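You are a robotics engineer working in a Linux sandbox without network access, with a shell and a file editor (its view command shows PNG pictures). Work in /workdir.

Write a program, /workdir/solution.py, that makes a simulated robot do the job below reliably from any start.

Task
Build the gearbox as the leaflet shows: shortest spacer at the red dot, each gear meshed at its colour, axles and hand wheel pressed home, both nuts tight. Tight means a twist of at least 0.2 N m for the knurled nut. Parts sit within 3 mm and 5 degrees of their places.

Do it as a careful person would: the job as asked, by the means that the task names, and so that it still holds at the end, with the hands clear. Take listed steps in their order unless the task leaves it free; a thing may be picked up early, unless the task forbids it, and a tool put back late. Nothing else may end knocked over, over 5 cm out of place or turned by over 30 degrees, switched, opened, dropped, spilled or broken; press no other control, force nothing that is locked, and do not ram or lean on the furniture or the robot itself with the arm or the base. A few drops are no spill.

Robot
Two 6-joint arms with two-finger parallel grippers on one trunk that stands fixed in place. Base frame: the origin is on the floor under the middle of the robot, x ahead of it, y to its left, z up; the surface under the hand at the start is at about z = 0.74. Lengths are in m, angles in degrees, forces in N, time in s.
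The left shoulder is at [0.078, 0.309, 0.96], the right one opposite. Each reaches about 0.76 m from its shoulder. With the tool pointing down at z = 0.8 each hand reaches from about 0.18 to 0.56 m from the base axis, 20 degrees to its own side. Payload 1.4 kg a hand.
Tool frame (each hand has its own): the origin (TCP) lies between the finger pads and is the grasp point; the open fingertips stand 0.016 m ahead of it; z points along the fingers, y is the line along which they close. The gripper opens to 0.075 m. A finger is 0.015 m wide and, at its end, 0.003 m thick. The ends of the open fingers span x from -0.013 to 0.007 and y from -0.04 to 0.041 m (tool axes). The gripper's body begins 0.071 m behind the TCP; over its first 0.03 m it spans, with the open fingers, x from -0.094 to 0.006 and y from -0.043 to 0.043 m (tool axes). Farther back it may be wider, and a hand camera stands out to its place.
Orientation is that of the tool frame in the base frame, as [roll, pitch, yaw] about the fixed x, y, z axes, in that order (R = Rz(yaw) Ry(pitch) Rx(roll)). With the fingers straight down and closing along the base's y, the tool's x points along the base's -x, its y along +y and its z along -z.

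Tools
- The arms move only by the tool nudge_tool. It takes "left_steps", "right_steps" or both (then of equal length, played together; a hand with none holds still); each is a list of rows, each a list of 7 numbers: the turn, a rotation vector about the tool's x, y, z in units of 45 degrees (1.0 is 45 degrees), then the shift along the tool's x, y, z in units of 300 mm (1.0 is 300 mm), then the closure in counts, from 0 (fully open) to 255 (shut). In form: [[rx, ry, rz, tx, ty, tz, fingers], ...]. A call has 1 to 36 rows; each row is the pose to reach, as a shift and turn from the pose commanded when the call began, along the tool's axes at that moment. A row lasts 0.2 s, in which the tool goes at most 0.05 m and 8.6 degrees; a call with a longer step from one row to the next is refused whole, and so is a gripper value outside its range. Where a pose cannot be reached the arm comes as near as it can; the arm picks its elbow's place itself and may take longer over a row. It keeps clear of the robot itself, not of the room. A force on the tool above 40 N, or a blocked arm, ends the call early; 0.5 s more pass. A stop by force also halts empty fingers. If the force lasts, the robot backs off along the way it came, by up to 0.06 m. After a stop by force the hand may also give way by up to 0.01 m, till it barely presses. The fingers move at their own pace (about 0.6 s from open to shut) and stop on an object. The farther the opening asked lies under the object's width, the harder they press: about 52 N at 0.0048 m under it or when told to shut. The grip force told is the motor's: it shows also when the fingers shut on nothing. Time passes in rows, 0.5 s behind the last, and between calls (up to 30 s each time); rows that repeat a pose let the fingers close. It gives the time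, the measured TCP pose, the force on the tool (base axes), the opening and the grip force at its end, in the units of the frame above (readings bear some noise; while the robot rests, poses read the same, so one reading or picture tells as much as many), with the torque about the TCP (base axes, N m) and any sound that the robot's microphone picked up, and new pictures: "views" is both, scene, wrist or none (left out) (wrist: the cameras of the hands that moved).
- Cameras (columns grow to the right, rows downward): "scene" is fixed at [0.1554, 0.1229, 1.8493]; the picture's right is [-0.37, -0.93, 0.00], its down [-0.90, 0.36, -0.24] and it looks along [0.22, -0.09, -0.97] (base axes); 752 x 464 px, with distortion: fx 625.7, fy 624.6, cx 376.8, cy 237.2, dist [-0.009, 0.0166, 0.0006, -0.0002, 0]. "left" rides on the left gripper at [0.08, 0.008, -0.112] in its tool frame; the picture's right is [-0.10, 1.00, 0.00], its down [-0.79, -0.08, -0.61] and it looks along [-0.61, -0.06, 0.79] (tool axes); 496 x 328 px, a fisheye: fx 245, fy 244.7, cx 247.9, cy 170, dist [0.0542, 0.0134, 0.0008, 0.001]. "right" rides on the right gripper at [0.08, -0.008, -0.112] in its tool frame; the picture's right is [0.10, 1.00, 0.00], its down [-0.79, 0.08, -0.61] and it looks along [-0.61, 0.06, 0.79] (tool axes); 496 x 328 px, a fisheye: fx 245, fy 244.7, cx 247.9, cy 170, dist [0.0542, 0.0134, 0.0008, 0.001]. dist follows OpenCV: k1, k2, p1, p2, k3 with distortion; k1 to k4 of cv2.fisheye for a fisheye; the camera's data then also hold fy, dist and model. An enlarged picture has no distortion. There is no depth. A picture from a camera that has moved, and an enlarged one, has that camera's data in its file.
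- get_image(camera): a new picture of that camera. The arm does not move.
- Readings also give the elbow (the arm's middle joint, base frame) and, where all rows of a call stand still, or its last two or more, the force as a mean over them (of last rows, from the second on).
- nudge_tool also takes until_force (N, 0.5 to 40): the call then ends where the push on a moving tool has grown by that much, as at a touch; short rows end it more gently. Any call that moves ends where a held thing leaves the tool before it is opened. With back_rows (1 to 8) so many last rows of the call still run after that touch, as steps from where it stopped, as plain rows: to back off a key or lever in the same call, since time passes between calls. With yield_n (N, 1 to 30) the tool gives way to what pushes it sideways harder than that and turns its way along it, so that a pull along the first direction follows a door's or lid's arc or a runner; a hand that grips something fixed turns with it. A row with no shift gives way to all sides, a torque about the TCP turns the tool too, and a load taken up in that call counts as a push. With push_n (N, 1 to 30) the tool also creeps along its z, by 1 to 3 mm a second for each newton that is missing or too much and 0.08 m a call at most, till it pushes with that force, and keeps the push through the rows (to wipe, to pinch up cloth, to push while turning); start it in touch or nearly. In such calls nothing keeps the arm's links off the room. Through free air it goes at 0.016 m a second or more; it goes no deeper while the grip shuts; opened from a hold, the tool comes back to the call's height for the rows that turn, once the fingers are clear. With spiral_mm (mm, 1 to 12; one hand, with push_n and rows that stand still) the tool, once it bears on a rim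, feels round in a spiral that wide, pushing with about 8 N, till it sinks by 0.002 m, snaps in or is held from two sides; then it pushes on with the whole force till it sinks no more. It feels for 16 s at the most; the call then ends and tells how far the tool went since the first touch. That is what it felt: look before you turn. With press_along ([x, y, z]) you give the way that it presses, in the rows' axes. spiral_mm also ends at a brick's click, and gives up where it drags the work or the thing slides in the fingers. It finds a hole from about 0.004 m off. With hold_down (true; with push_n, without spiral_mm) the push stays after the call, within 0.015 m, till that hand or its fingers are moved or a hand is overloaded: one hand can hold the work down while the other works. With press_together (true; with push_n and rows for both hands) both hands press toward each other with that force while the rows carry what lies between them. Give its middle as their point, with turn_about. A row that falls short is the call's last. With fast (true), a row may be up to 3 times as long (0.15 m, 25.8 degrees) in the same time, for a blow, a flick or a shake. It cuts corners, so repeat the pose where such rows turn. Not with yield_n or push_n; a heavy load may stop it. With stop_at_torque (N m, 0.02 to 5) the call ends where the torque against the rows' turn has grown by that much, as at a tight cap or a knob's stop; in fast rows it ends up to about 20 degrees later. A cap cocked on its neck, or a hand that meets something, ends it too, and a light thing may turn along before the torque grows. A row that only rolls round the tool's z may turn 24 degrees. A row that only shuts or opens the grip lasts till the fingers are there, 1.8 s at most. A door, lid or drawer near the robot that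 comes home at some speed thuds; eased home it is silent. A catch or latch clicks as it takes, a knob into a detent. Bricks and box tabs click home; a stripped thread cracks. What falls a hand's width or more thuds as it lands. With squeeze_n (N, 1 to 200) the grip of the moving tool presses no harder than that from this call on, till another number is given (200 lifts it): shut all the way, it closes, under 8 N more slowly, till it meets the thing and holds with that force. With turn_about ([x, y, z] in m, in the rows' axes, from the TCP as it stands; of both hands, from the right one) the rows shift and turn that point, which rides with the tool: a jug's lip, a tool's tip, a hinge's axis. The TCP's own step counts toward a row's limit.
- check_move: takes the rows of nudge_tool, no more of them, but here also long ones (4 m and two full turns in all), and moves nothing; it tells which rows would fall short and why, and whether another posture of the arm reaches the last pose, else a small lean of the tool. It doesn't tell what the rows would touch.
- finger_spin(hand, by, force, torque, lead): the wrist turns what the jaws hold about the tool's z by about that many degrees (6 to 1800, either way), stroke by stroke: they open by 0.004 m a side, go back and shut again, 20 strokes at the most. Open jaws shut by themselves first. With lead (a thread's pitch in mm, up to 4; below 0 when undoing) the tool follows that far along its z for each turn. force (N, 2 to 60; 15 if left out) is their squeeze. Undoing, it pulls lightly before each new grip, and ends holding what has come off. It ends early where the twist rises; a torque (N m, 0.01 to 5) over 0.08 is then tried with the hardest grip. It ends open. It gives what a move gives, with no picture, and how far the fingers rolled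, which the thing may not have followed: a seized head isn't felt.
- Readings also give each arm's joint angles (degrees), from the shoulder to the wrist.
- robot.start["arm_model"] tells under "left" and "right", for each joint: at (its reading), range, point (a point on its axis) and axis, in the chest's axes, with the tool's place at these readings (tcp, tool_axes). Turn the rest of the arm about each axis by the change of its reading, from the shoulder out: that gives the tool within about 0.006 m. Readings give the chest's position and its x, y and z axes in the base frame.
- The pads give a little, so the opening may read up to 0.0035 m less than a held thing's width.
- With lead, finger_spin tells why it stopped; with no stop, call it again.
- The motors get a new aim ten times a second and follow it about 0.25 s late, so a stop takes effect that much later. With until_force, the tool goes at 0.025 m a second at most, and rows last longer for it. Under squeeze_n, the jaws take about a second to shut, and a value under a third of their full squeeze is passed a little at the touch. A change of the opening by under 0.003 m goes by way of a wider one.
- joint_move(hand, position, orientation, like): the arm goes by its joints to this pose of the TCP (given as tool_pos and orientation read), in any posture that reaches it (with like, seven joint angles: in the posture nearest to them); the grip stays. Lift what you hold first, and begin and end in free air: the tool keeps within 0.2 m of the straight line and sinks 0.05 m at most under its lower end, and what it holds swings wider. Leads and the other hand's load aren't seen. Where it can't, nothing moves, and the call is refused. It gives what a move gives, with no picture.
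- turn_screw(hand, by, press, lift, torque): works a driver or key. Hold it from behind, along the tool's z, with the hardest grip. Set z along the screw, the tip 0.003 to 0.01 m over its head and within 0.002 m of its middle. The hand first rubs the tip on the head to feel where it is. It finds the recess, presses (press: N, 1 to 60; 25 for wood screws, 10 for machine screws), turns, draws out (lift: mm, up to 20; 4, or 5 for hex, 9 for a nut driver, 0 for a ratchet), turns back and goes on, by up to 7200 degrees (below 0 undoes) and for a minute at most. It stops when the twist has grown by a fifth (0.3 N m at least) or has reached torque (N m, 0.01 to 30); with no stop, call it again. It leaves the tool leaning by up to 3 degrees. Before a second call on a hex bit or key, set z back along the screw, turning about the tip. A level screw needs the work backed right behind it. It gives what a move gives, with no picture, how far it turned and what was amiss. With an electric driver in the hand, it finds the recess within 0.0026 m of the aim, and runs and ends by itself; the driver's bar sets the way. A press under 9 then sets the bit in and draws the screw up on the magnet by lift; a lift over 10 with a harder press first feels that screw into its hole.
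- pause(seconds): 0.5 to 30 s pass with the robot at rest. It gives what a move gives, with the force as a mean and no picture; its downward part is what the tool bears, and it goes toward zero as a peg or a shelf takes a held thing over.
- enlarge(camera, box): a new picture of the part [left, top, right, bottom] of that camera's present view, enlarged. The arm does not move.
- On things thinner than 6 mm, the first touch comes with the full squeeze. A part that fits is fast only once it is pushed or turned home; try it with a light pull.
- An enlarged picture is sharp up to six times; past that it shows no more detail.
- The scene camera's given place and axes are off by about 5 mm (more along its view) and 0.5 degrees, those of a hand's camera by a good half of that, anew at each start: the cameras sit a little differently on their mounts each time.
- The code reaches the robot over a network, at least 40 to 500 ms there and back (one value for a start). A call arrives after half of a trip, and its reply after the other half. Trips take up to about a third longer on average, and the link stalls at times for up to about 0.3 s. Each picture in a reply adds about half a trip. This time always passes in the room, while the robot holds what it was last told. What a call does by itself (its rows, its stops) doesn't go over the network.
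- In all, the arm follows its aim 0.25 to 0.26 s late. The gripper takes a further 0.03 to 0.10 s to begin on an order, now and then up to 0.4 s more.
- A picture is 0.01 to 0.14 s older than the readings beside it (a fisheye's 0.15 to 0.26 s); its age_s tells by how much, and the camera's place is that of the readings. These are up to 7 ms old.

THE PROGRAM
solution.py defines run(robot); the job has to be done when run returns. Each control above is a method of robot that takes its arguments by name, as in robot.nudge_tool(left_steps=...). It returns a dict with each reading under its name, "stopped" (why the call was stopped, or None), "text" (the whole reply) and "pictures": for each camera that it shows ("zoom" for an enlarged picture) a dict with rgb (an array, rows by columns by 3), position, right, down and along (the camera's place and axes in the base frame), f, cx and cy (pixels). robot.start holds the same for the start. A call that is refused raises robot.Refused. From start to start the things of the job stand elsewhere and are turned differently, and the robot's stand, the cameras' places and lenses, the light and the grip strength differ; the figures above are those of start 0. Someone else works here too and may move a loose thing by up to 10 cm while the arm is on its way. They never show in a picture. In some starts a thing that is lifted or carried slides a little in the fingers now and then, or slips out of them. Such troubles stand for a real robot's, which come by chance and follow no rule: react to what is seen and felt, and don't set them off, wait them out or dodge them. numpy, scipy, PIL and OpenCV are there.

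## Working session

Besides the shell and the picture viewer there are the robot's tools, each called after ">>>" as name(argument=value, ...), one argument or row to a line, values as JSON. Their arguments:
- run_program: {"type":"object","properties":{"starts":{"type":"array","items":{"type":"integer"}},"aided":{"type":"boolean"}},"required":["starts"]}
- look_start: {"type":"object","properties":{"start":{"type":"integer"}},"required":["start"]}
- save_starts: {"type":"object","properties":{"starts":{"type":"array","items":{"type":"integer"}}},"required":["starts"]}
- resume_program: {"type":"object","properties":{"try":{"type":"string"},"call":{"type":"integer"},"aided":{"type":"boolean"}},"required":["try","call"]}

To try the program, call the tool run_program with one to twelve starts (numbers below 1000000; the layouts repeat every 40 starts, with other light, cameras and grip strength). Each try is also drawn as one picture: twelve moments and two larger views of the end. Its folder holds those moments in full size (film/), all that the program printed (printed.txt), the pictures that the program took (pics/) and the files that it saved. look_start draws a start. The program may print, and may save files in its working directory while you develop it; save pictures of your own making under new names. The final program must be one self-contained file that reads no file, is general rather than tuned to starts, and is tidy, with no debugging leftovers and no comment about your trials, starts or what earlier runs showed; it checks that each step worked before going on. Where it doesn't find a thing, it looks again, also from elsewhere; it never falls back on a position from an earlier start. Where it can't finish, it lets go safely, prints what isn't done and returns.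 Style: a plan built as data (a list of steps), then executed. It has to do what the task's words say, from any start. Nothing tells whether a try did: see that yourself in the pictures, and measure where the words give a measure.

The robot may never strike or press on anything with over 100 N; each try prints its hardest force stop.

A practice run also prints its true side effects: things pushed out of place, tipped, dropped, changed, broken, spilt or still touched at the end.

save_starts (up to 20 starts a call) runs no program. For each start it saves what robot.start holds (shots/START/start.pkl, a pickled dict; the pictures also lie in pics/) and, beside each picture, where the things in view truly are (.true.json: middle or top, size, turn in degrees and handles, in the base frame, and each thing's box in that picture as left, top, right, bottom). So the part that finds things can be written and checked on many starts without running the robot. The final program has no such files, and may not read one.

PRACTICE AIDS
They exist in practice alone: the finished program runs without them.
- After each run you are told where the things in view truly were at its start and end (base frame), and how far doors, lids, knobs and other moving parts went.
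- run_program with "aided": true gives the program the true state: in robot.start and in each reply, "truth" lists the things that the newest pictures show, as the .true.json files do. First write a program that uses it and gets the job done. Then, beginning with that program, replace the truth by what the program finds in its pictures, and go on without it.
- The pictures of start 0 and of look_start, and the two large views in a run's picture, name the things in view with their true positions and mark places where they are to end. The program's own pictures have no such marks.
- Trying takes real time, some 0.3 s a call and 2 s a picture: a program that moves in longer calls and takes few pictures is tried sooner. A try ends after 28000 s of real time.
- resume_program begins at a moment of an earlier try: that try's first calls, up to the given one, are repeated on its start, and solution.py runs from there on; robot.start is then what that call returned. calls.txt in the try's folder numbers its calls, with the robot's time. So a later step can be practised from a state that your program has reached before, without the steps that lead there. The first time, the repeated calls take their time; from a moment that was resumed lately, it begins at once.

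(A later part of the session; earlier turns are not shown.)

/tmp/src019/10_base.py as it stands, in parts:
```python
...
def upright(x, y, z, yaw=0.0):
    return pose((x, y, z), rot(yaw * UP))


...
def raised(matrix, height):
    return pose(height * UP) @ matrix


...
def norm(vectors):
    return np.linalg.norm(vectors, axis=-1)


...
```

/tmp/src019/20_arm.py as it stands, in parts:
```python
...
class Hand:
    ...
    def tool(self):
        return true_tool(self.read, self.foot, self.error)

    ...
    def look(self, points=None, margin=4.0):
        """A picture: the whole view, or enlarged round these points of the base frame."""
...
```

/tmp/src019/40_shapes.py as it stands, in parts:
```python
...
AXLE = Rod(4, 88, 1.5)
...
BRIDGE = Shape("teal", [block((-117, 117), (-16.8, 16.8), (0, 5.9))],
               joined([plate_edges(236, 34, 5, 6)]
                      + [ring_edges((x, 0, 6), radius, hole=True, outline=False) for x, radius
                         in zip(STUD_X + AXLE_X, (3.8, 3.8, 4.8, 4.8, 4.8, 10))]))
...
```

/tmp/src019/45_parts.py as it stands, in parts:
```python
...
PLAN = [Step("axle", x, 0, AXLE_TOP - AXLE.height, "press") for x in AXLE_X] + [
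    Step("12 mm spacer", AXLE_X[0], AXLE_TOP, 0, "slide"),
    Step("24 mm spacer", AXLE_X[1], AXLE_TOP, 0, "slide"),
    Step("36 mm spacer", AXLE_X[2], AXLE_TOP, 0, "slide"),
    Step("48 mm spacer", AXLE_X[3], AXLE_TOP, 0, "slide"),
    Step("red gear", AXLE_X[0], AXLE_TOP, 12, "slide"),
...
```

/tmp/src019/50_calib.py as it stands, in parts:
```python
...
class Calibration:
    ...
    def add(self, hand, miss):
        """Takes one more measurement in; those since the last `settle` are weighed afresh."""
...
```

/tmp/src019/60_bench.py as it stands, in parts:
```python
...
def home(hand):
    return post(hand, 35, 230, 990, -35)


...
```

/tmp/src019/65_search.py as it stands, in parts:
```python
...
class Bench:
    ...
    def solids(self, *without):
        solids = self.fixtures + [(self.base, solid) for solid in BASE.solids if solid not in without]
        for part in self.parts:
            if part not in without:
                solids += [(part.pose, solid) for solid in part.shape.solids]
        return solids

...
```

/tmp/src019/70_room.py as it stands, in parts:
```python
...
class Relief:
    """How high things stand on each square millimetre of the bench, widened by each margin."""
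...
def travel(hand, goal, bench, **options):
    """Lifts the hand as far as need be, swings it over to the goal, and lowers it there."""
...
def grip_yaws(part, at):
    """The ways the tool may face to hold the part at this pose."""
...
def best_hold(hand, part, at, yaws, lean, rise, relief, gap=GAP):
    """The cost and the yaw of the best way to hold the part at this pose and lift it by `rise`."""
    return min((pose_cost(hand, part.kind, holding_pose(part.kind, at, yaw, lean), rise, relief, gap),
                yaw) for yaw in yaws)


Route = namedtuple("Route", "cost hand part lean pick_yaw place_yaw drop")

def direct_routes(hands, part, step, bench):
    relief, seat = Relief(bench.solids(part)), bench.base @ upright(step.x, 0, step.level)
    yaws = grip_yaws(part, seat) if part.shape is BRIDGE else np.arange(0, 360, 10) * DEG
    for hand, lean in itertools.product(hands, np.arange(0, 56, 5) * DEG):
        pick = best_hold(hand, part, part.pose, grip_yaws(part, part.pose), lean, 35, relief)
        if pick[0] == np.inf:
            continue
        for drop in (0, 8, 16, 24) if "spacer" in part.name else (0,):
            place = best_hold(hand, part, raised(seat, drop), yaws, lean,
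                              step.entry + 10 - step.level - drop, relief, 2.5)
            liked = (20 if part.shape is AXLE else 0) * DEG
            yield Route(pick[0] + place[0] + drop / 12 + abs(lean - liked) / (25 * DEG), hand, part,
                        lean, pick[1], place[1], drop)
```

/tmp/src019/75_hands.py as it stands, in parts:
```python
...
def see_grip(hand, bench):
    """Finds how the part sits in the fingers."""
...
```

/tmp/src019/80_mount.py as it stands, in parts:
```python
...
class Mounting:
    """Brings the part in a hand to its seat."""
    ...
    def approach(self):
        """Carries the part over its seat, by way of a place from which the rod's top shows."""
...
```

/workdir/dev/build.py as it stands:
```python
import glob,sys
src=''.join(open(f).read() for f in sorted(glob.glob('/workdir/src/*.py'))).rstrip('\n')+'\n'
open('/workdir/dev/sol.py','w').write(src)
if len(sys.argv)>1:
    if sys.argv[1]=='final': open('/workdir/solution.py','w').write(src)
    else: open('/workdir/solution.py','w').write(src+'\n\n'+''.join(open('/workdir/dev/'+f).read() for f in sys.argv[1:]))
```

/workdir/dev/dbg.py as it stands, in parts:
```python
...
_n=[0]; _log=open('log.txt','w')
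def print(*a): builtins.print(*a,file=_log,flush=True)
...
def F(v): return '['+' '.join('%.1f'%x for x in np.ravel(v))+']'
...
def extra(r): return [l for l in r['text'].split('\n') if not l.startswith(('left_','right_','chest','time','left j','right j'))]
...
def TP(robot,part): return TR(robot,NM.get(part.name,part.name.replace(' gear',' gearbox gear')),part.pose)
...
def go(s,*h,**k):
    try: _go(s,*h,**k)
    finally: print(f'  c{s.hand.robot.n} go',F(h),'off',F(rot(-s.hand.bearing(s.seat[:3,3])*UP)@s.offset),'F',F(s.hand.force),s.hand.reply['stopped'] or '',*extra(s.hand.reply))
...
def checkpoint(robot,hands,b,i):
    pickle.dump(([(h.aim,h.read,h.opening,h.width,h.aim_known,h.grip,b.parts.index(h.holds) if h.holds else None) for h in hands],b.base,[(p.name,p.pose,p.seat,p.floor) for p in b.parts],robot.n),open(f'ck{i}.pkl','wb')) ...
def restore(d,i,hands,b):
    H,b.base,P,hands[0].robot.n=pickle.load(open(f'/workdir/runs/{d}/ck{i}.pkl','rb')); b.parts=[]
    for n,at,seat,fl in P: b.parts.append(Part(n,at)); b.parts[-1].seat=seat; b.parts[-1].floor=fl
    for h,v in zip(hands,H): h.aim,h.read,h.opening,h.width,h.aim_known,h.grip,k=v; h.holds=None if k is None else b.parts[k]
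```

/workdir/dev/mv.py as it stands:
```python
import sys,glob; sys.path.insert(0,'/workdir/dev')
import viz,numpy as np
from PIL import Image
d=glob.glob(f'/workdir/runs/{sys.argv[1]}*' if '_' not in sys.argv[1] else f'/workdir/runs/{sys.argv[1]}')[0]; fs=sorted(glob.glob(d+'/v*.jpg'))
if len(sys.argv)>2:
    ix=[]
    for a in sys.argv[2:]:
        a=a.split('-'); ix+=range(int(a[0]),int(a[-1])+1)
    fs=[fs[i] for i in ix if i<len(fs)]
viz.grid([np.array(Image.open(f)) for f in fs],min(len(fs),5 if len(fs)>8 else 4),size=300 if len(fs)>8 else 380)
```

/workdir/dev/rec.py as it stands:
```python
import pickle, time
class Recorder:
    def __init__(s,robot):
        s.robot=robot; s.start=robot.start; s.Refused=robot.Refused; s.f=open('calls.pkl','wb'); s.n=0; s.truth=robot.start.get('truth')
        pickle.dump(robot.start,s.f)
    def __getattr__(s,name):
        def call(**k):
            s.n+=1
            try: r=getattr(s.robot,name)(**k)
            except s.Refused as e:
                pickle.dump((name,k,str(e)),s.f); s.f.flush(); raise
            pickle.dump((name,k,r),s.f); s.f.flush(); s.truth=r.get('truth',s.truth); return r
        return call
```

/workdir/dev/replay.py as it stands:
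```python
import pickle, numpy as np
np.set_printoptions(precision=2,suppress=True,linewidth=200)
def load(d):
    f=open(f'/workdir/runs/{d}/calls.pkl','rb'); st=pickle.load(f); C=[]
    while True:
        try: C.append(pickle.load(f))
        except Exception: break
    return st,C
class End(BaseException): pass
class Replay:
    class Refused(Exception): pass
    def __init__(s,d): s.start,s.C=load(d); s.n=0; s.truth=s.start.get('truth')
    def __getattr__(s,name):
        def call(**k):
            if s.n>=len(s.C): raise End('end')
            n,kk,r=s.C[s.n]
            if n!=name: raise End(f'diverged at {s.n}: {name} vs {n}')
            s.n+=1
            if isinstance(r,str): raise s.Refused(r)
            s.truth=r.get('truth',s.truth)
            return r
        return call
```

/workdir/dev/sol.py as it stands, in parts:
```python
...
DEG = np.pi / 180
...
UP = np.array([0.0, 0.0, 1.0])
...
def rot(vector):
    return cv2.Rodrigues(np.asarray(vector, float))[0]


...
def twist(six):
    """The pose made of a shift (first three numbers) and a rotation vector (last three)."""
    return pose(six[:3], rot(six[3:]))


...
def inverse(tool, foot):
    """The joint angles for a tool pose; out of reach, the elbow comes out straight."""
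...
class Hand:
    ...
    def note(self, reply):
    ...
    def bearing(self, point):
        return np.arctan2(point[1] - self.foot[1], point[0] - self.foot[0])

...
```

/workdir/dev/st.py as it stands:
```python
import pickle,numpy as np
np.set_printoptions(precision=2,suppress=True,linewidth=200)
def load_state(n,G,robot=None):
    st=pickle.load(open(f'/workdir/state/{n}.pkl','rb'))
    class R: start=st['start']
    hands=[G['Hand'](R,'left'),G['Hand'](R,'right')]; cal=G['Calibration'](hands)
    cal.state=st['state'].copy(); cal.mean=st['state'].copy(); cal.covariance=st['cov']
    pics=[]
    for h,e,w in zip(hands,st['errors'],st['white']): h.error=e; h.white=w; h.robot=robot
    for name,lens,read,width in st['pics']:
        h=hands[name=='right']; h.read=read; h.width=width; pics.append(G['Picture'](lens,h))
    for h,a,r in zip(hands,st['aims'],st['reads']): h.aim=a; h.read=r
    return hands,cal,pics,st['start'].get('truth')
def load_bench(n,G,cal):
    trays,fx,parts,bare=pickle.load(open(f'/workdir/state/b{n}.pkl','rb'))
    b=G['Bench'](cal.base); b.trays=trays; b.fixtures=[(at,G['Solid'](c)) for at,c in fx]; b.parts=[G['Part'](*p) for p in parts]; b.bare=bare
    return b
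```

View /workdir/runs/019_start0/film.png

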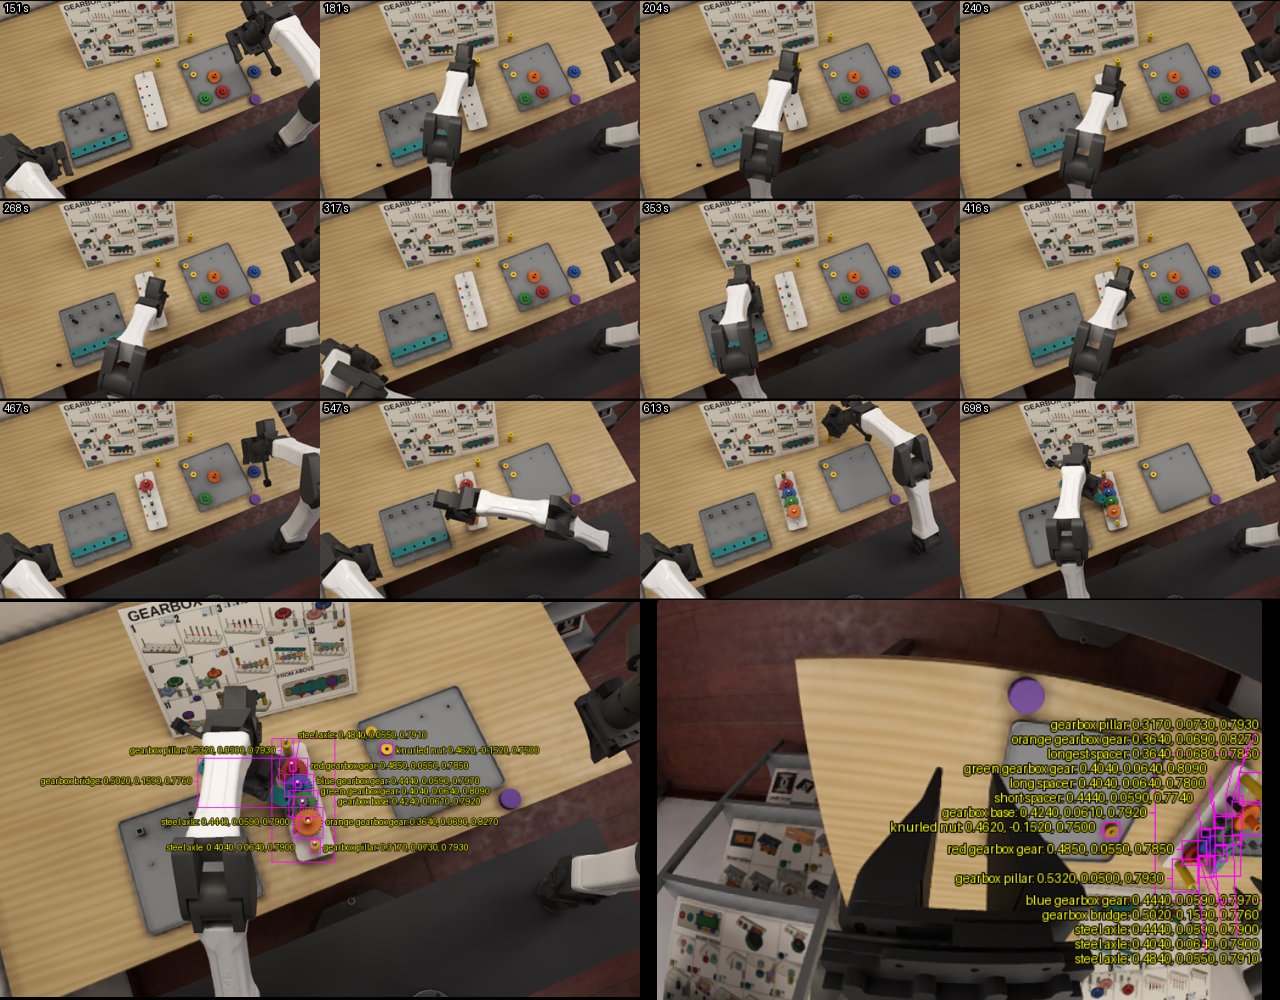

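```bash
cd /workdir; cat > /tmp/j.py <<'E'
import sys,pickle; sys.path.insert(0,'/workdir/dev')
from sol import *
from st import load_state
from replay import load
np.set_printoptions(precision=1,suppress=True,linewidth=200)
hands,cal,pics,truth=load_state(0,globals()); h=hands[1]; aim0=h.aim
for run,lo,hi,o in (('018_start0',68,83,0),('019_start0',364,386,97)):
  st,C=load(run); aim=aim0
  for i,(n,k,r) in enumerate(C):
    if n=='nudge_tool' and 'right_steps' in k:
        a0=aim; row=np.array(k['right_steps'][-1]); aim=aim@twist(np.r_[row[3:6]*300,row[:3]*45*DEG]); h.note(r); B=rot(-h.bearing(aim[:3,3])*UP)
        if lo<=i+1+o<=hi: print(i+1+o,len(k['right_steps']),B@(aim-a0)[:3,3],'e',B@(h.read-aim)[:3,3],'F',B@r['right_ft_force'],'dq',(inverse(aim,h.foot)-inverse(a0,h.foot))[1:4]/DEG,'eq',(100*(inverse(h.read,h.foot)-inverse(aim,h.foot))[:5]/DEG).astype(int))
E
python3 /tmp/j.py; python3 dev/mv.py 019 56-58 62 85-87 89 108-110 113
```

```text
68 5 [-1.   0.  -2.4] e [0.2 0.9 1.7] F [ 0.4 -0.9  1.7] dq [-0.1  0.7 -0.6] eq [  4 -18 -12  15  26]
69 5 [ 0.1 -1.7  1.8] e [0.2 0.2 0.7] F [ 0.4 -0.3  0.2] dq [-0.1 -0.3  0.4] eq [-10  -3 -11  10  27]
70 5 [-1.4 -0.4  0.3] e [0.7 0.7 0.9] F [0.5 0.1 0.1] dq [-0.3  0.4 -0.1] eq [ -1   5 -30  19  27]
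71 5 [1.4 2.1 0.2] e [-1.3  0.   0.4] F [0.1 0.9 0.1] dq [ 0.3 -0.5  0.2] eq [-10 -35  46 -15  26]
72 5 [ 1.8 -0.6 -0. ] e [ 0.4 -0.1  1. ] F [-0.1  0.1  1. ] dq [ 0.4 -0.6  0.2] eq [-13 -10  -8   3  26]
73 5 [-2.2  0.7 -1.4] e [-0.4 -0.1  1.7] F [ 0.2 -0.2  0.4] dq [-0.4  1.  -0.6] eq [-11 -22  -4  22  26]
74 5 [-0.7  0.9  1.2] e [-0.6 -0.3  1.4] F [ 0.5 -0.5  1.1] dq [-0.2  0.1  0.1] eq [-14 -25   6  14  26]
75 5 [ 2.5 -2.3  0.3] e [-1.6  1.3  0.4] F [-2.6 -0.7  0.5] dq [ 0.5 -0.9  0.4] eq [  6 -33  45  -7  26]
76 8 [-3.2 -0.8  0.2] e [-1.   0.   1.2] F [-2.3  0.   0.6] dq [-0.7  1.1 -0.4] eq [-12 -22  10  17  27]
77 8 [ 2.1 -0.5  1.1] e [-0.4 -0.2  0.9] F [-3.6  0.8 -0.1] dq [ 0.4 -0.9  0.5] eq [-10  -7  -6  20  17]
78 8 [-1.4  1.8 -3.2] e [-0.1  0.   1.2] F [-0.1  0.   0.9] dq [-0.1  1.  -0.8] eq [ -4 -13  -6  15  17]
79 8 [ 2.1 -1.4 -0.1] e [-0.2  0.7  1.5] F [ 0.1 -0.3  0.8] dq [ 0.5 -0.7  0.3] eq [  3 -16 -10  22  17]
80 8 [-2.7  0.1  0.2] e [-1.1  0.1 -0.1] F [ 0.3 -0.2  0.9] dq [-0.6  0.9 -0.3] eq [ -6 -38  60 -37  18]
81 8 [2.1 0.7 3.1] e [-0.3 -0.4  1.8] F [ 0.1 -0.8  0.7] dq [ 0.3 -1.2  0.9] eq [-11 -19 -12  27  17]
82 8 [ 1.9  1.1 -1.1] e [0.1 0.3 2.1] F [-0.5 -0.5  1.2] dq [ 0.5 -0.5  0. ] eq [  0 -22 -16  24  17]
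83 8 [-0.3  0.7 -2.6] e [-0.8 -0.4  1.2] F [0.2 0.4 0.8] dq [ 0.1  0.5 -0.6] eq [-10 -27  15   8  16]
364 9 [19.3 81.8 89.5] e [ 0.8 -1.4 -1. ] F [-4.1  0.4 -0.4] dq [ -1.  -18.7  19.1] eq [ -7 -20  74 -90 -19]
368 1 [-0.2  0.7 -2.1] e [ 1.1 -1.7 -0.3] F [-5.  -0.4 -1.5] dq [ 0.3 -0.3  0.3] eq [-12  10  -3 -26 -12]
369 6 [  0.    0.2 -11. ] e [-1.  -0.4  0.1] F [ 1.7 -0.3  0.7] dq [ 0.1  2.4 -2.4] eq [  2   4 -24  50 -18]
370 6 [  0.9   0.5 -11. ] e [ 3.3 -0.   7.6] F [-2.9  0.1  6.6] dq [ 0.5  1.7 -2.1] eq [   5  -14 -106   30  -15]
371 5 [-0.  -0.3 18. ] e [ 1.2 -0.3 -0.2] F [-5.   0.4 -1.3] dq [-0.2 -3.7  3.9] eq [  2  15 -13 -21 -15]
372 3 [-0.  -0.1  4. ] e [-1.4  0.7 -2. ] F [ 6.7 -0.7  0.3] dq [-0.  -0.9  0.9] eq [ 11  -9  48  -8 -18]
376 1 [0.4 1.7 1.1] e [-0.3  0.1 -1.1] F [-3.6  0.9 -1.4] dq [ 0.1 -0.4  0.3] eq [  5 -21  66 -52 -10]
377 6 [  0.    0.2 -11. ] e [-0.   1.2  1.6] F [-1.6  0.3  0.6] dq [ 0.   2.4 -2.5] eq [ 14   0 -37  39  -7]
378 6 [ -0.5  -0.9 -11. ] e [ 3.7 -0.2  6.7] F [2.1 0.2 8.8] dq [ 0.   2.5 -2.5] eq [  0 -32 -41 -44  -5]
379 5 [-0.1 -0.3 18. ] e [1.2 0.7 0.8] F [-3.  -0.3 -1.3] dq [-0.2 -3.7  3.9] eq [  9   4 -15 -17  -7]
380 3 [-0.  -0.1  4. ] e [-0.7  1.3 -2.6] F [ 5.  -0.2  0.9] dq [ 0.  -0.9  0.9] eq [ 13  29 -14  27  -5]
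384 1 [-0.2 -1.4  0. ] e [-0.4  1.7 -2.9] F [ 0.1 -0.4  0. ] dq [ 0.1 -0.2  0.2] eq [ 20  25   4   1 -17]
385 6 [  0.    0.2 -11. ] e [-1.7  1.  -1.3] F [ 6.6 -0.3  0.1] dq [ 0.   2.4 -2.5] eq [ 13 -27  68 -19 -18]
386 6 [  1.2   0.  -11. ] e [-1.1  0.7  1.7] F [-0.1  0.5  1.1] dq [ 0.5  1.6 -2.1] eq [ 10 -12 -25  60 -16]
```

View /tmp/a.png

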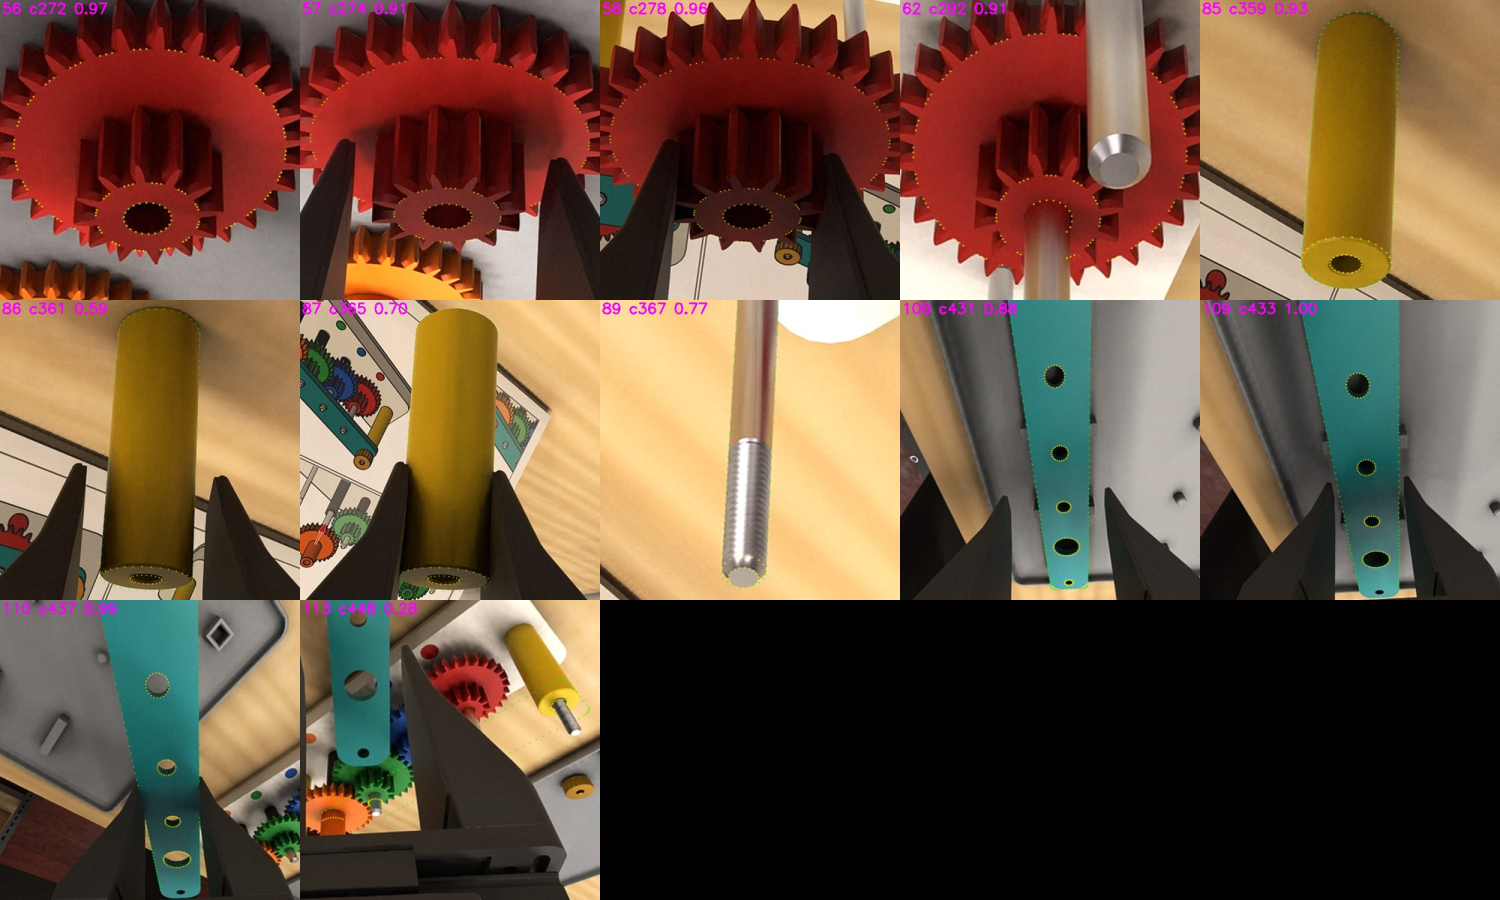

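```bash
cd /workdir
python3 - <<'E'
p='/workdir/src/70_room.py'; s=open(p).read()
a=s.index('def direct_routes')
s=s[:a]+'''def direct_routes(hands, part, step, bench):
    relief, seat = Relief(bench.solids(part)), bench.base @ upright(step.x, 0, step.level)
    pairs = [(grip_yaws(part, part.pose), np.arange(0, 360, 10) * DEG)]
    if part.shape is BRIDGE:
        pairs = list(zip(grip_yaws(part, part.pose)[:, None], grip_yaws(part, seat)[:, None]))
    for hand, lean, (picks, places) in itertools.product(hands, np.arange(0, 56, 5) * DEG, pairs):
        pick = best_hold(hand, part, part.pose, picks, lean, 35, relief)
        if pick[0] == np.inf:
            continue
        for drop in (0, 8, 16, 24) if "spacer" in part.name else (0,):
            place = best_hold(hand, part, raised(seat, drop), places, lean,
                              step.entry + 10 - step.level - drop, relief, 2.5)
            liked = (20 if part.shape is AXLE else 0) * DEG
            yield Route(pick[0] + place[0] + drop / 12 + abs(lean - liked) / (25 * DEG), hand, part,
                        lean, pick[1], place[1], drop)


'''
open(p,'w').write(s)
E
cat > dev/x_lib.py <<'E'
def dev_pick(robot,hands,b,step):
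    r=min((r for p in b.parts if p.name==step.part and p.seat is None for r in direct_routes(hands,p,step,b)),key=lambda r:r.cost)
    print(step.part,r.hand.name,'cost %.1f lean %.0f yaws %.0f %.0f drop %d'%(r.cost,r.lean/DEG,r.pick_yaw/DEG,r.place_yaw/DEG,r.drop))
    for o in hands:
        if o is not r.hand and norm(o.tool[:3,3]-home(o)[:3,3])>20: travel(o,home(o),b)
    pick(r,b); print(' width',r.hand.width); return r
def snap(h,pts,m=10):
    p=h.look(pts,m); _I.fromarray(p.lens['rgb']).save(f'v{_n[0]:03d}.jpg'); _n[0]+=1
def run(robot):
  robot=Recorder(robot); robot.n=97
  hands,cal,pics,truth=load_state(0,globals(),robot); b=load_bench(0,globals(),cal)
  restore(*FROM,hands,b)
  try: test(robot,hands,b)
  except Exception: print(traceback.format_exc())
E
cat > dev/x_t.py <<'E'
FROM=('019_start0',14)
def test(robot,hands,b):
    step=PLAN[14]; r=dev_pick(robot,hands,b,step)
    print(' RESULT %.1f'%Mounting(r,step,b).run(),TP(robot,r.part)); checkpoint(robot,hands,b,15)
    step=PLAN[16]; r=dev_pick(robot,hands,b,step); m=Mounting(r,step,b); h=r.hand
    m.approach(); m.go(m.entry+3); checkpoint(robot,hands,b,16); pickle.dump(r[3:],open('route.pkl','wb'))
    m.go(m.entry-5); see_grip(h,b); print(TP(robot,r.part))
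    for i in range(2):
        h.note(robot.finger_spin(hand=h.name,by=360,lead=1)); print(h.reply['time'],extra(h.reply),F(m.offset),h.width); snap(h,h.tool[None,:3,3]); print(TP(robot,r.part))
E
python3 dev/build.py rec.py st.py dbg.py x_lib.py x_t.py
```

```text
(no output)
```

>>> resume_program(
  try="019_start0",
  call=427,
  aided=true,
)

```text
start 0: the program ran to its end; ended at 776 s after 38 calls; force stops 0; side effects: gearbox nut1 is still touched; picture: runs/020_start0/film.png
truly, at the start (base frame, m): gearbox base middle [0.424, 0.061, 0.792], turned 174.0 degrees; shortest spacer middle [0.383, 0.295, 0.75], turned 178.0 degrees; red gearbox gear middle [0.346, -0.237, 0.755], turned -90.0 degrees; short spacer middle [0.314, 0.5, 0.752], turned 44.0 degrees; blue gearbox gear middle [0.377, -0.406, 0.751], turned 102.0 degrees; long spacer middle [0.41, 0.215, 0.762], turned -141.0 degrees; green gearbox gear middle [0.346, -0.157, 0.755], turned -90.0 degrees; longest spacer middle [0.454, 0.383, 0.768], turned 7.0 degrees; orange gearbox gear middle [0.421, -0.232, 0.761], turned -90.0 degrees; gearbox pillar middle [0.62, -0.204, 0.771], turned 31.0 degrees; gearbox pillar middle [0.565, -0.028, 0.771], turned -160.0 degrees; gearbox bridge middle [0.329, 0.322, 0.759], turned -92.0 degrees; steel axle middle [0.487, 0.396, 0.788], turned -92.0 degrees; steel axle middle [0.485, 0.342, 0.788], turned -92.0 degrees; steel axle middle [0.483, 0.287, 0.788], turned -92.0 degrees; steel axle middle [0.481, 0.232, 0.788], turned -92.0 degrees
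truly, at the end (base frame, m): gearbox base middle [0.424, 0.061, 0.792], turned 174.0 degrees; red gearbox gear middle [0.484, 0.054, 0.785], turned -102.0 degrees; short spacer middle [0.443, 0.058, 0.774], turned 74.0 degrees; blue gearbox gear middle [0.444, 0.058, 0.797], turned 124.0 degrees; long spacer middle [0.403, 0.063, 0.78], turned 110.0 degrees; green gearbox gear middle [0.404, 0.063, 0.809], turned -36.0 degrees; longest spacer middle [0.363, 0.067, 0.786], turned -62.0 degrees; orange gearbox gear middle [0.364, 0.067, 0.827], turned -45.0 degrees; gearbox pillar middle [0.316, 0.072, 0.793], turned 11.0 degrees; gearbox pillar middle [0.542, 0.06, 0.793], turned -150.0 degrees; gearbox bridge middle [0.424, 0.062, 0.827], turned 174.0 degrees; steel axle middle [0.444, 0.059, 0.79], turned -132.0 degrees; steel axle middle [0.364, 0.067, 0.79], turned -132.0 degrees; steel axle middle [0.404, 0.063, 0.79], turned -132.0 degrees; steel axle middle [0.484, 0.054, 0.791], turned -112.0 degrees; knurled nut middle [0.462, -0.152, 0.75], turned 46.0 degrees
```

```bash
cd /workdir; cat runs/020_start0/log.txt | cut -c1-250; python3 dev/mv.py 020
```

```text
bridge left cost 0.8 lean 15 yaws 88 353 drop 0
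   v0 see_loose bridge 0.98 [2.3 -0.5 0.1] [-0.0 -0.0 -0.6]
   v1 see_loose bridge 0.98 [-0.1 0.1 -0.1] [-0.0 0.0 -0.0]
 width 33.0
   v2 see_grip bridge 0.95 [-0.0 0.0 -0.4] [0.0 -0.1 -0.0]
   v3 base 0.99 [0.8 -0.6 -0.2] [-0.0 0.0 -0.1]
  c439 go [34.0] off [1.4 -1.2 32.9] F [-3.2 2.1 -0.9] 
  c440 go [23.0] off [-1.1 -0.7 23.5] F [0.0 -0.6 1.3] 
  c441 go [12.0] off [-0.0 0.1 15.1] F [-0.1 0.0 7.2] 
  c442 go [-0.9] off [0.8 0.8 10.2] F [-0.2 0.1 21.1] 
  c443 go [10.2] off [1.6 1.1 12.2] F [-4.1 2.0 2.3] 
   v4 base 0.99 [0.4 0.2 0.7] [0.0 0.0 0.1]
   v5 see_seated bridge 0.37 [0.0 0.3 3.5] [-0.0 0.3 0.0]
 RESULT inf T[425, 61, 819, 857, 19, 174.0]
== ck 15 call 447
nut left cost inf lean 35 yaws 310 0 drop 0
   v6 see_loose nut 0.79 [-0.9 -1.1 1.0] [0.0 0.0 -0.0]
   v7 see_loose nut 0.78 [0.6 0.6 3.0] [-0.0 0.1 -0.0]
 width 24.400000000000002
   v8 see_grip nut 0.90 [0.0 0.3 0.5] [0.5 -0.1 -0.0]
   v9 base 1.00 [-1.2 -0.2 0.3] [-0.1 -0.0 -0.1]
   v10 see_rod_top STUD 0.14 [-1.2 0.0 -0.0] [-0.0 -0.3 0.0]
  c458 go [28.0] off [-0.9 0.5 26.6] F [1.8 -1.6 0.2] 
  c459 go [17.0] off [-1.5 -1.0 17.1] F [0.1 -0.8 1.6] 
== ck 16 call 459
  c460 go [9.0] off [-0.9 -0.2 8.5] F [-0.3 1.5 0.5] 
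   v11 see_grip nut 0.88 [0.1 0.0 -0.1] [0.1 -0.2 -0.0]
None
769.0 ['fingers rolled: 330.0', 'strokes: 5'] [2.9 0.0 16.4] 74.6
None
775.6 ['fingers rolled: 0.0', 'strokes: 0', 'stopped: the jaws are shut, and hold nothing'] [1.0 12.2 20.5] 0.0
None
```

View /tmp/a.png

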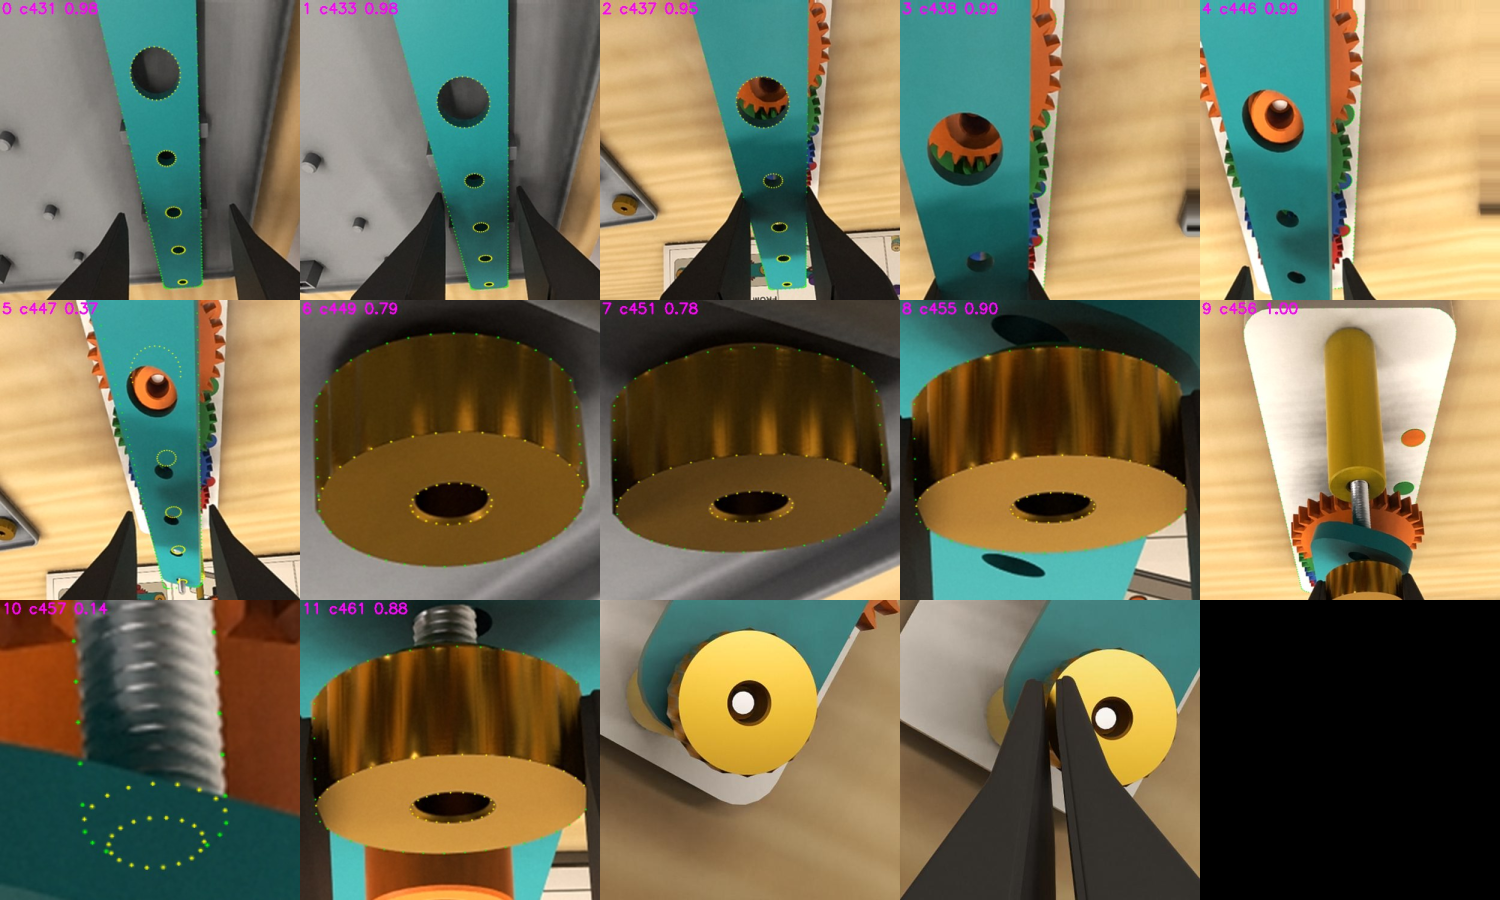

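```bash
cd /workdir; cat > dev/tl.py <<'E'
import sys; sys.path.insert(0,'/workdir/dev')
from replay import load
st,C=load(sys.argv[1]); o=sum(1 for _ in open(f'/workdir/runs/{sys.argv[1]}/calls.txt'))-len(C); seen=set()
for i,(n,k,r) in enumerate(C):
    if isinstance(r,str): continue
    for t in r.get('truth',[]):
        if any(a in t['name'] for a in sys.argv[2:]):
            s=(t['name'],*[round(1000*v) for v in t['centre'][:2]+t['foot_top_z']],t['tilt'],t['yaw'])
            if s not in seen: seen.add(s); print(i+1+o,n,*s)
E
python3 dev/tl.py 020_start0 pillar bridge nut base
```

```text
428 nudge_tool gearbox base 424 61 740 844 0 174.0
428 nudge_tool gearbox pillar 317 73 762 824 0 11.0
428 nudge_tool gearbox pillar 542 59 762 824 0 -151.0
428 nudge_tool gearbox bridge 329 322 756 762 0 -92.0
435 nudge_tool gearbox bridge 330 322 784 790 0 -92.0
436 nudge_tool gearbox bridge 423 60 856 864 1 174.0
439 nudge_tool gearbox bridge 424 58 857 864 0 174.0
440 nudge_tool gearbox bridge 422 60 847 854 0 174.0
441 nudge_tool gearbox bridge 423 60 832 854 4 174.0
442 nudge_tool gearbox pillar 543 59 762 824 1 -151.0
442 nudge_tool gearbox bridge 425 61 824 856 6 173.0
443 nudge_tool gearbox bridge 425 61 824 857 6 173.0
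444 nudge_tool gearbox bridge 425 61 819 857 19 174.0
458 nudge_tool gearbox bridge 424 62 824 830 0 174.0
462 finger_spin gearbox pillar 316 72 762 824 0 11.0
462 finger_spin gearbox pillar 542 60 762 824 0 -150.0
```

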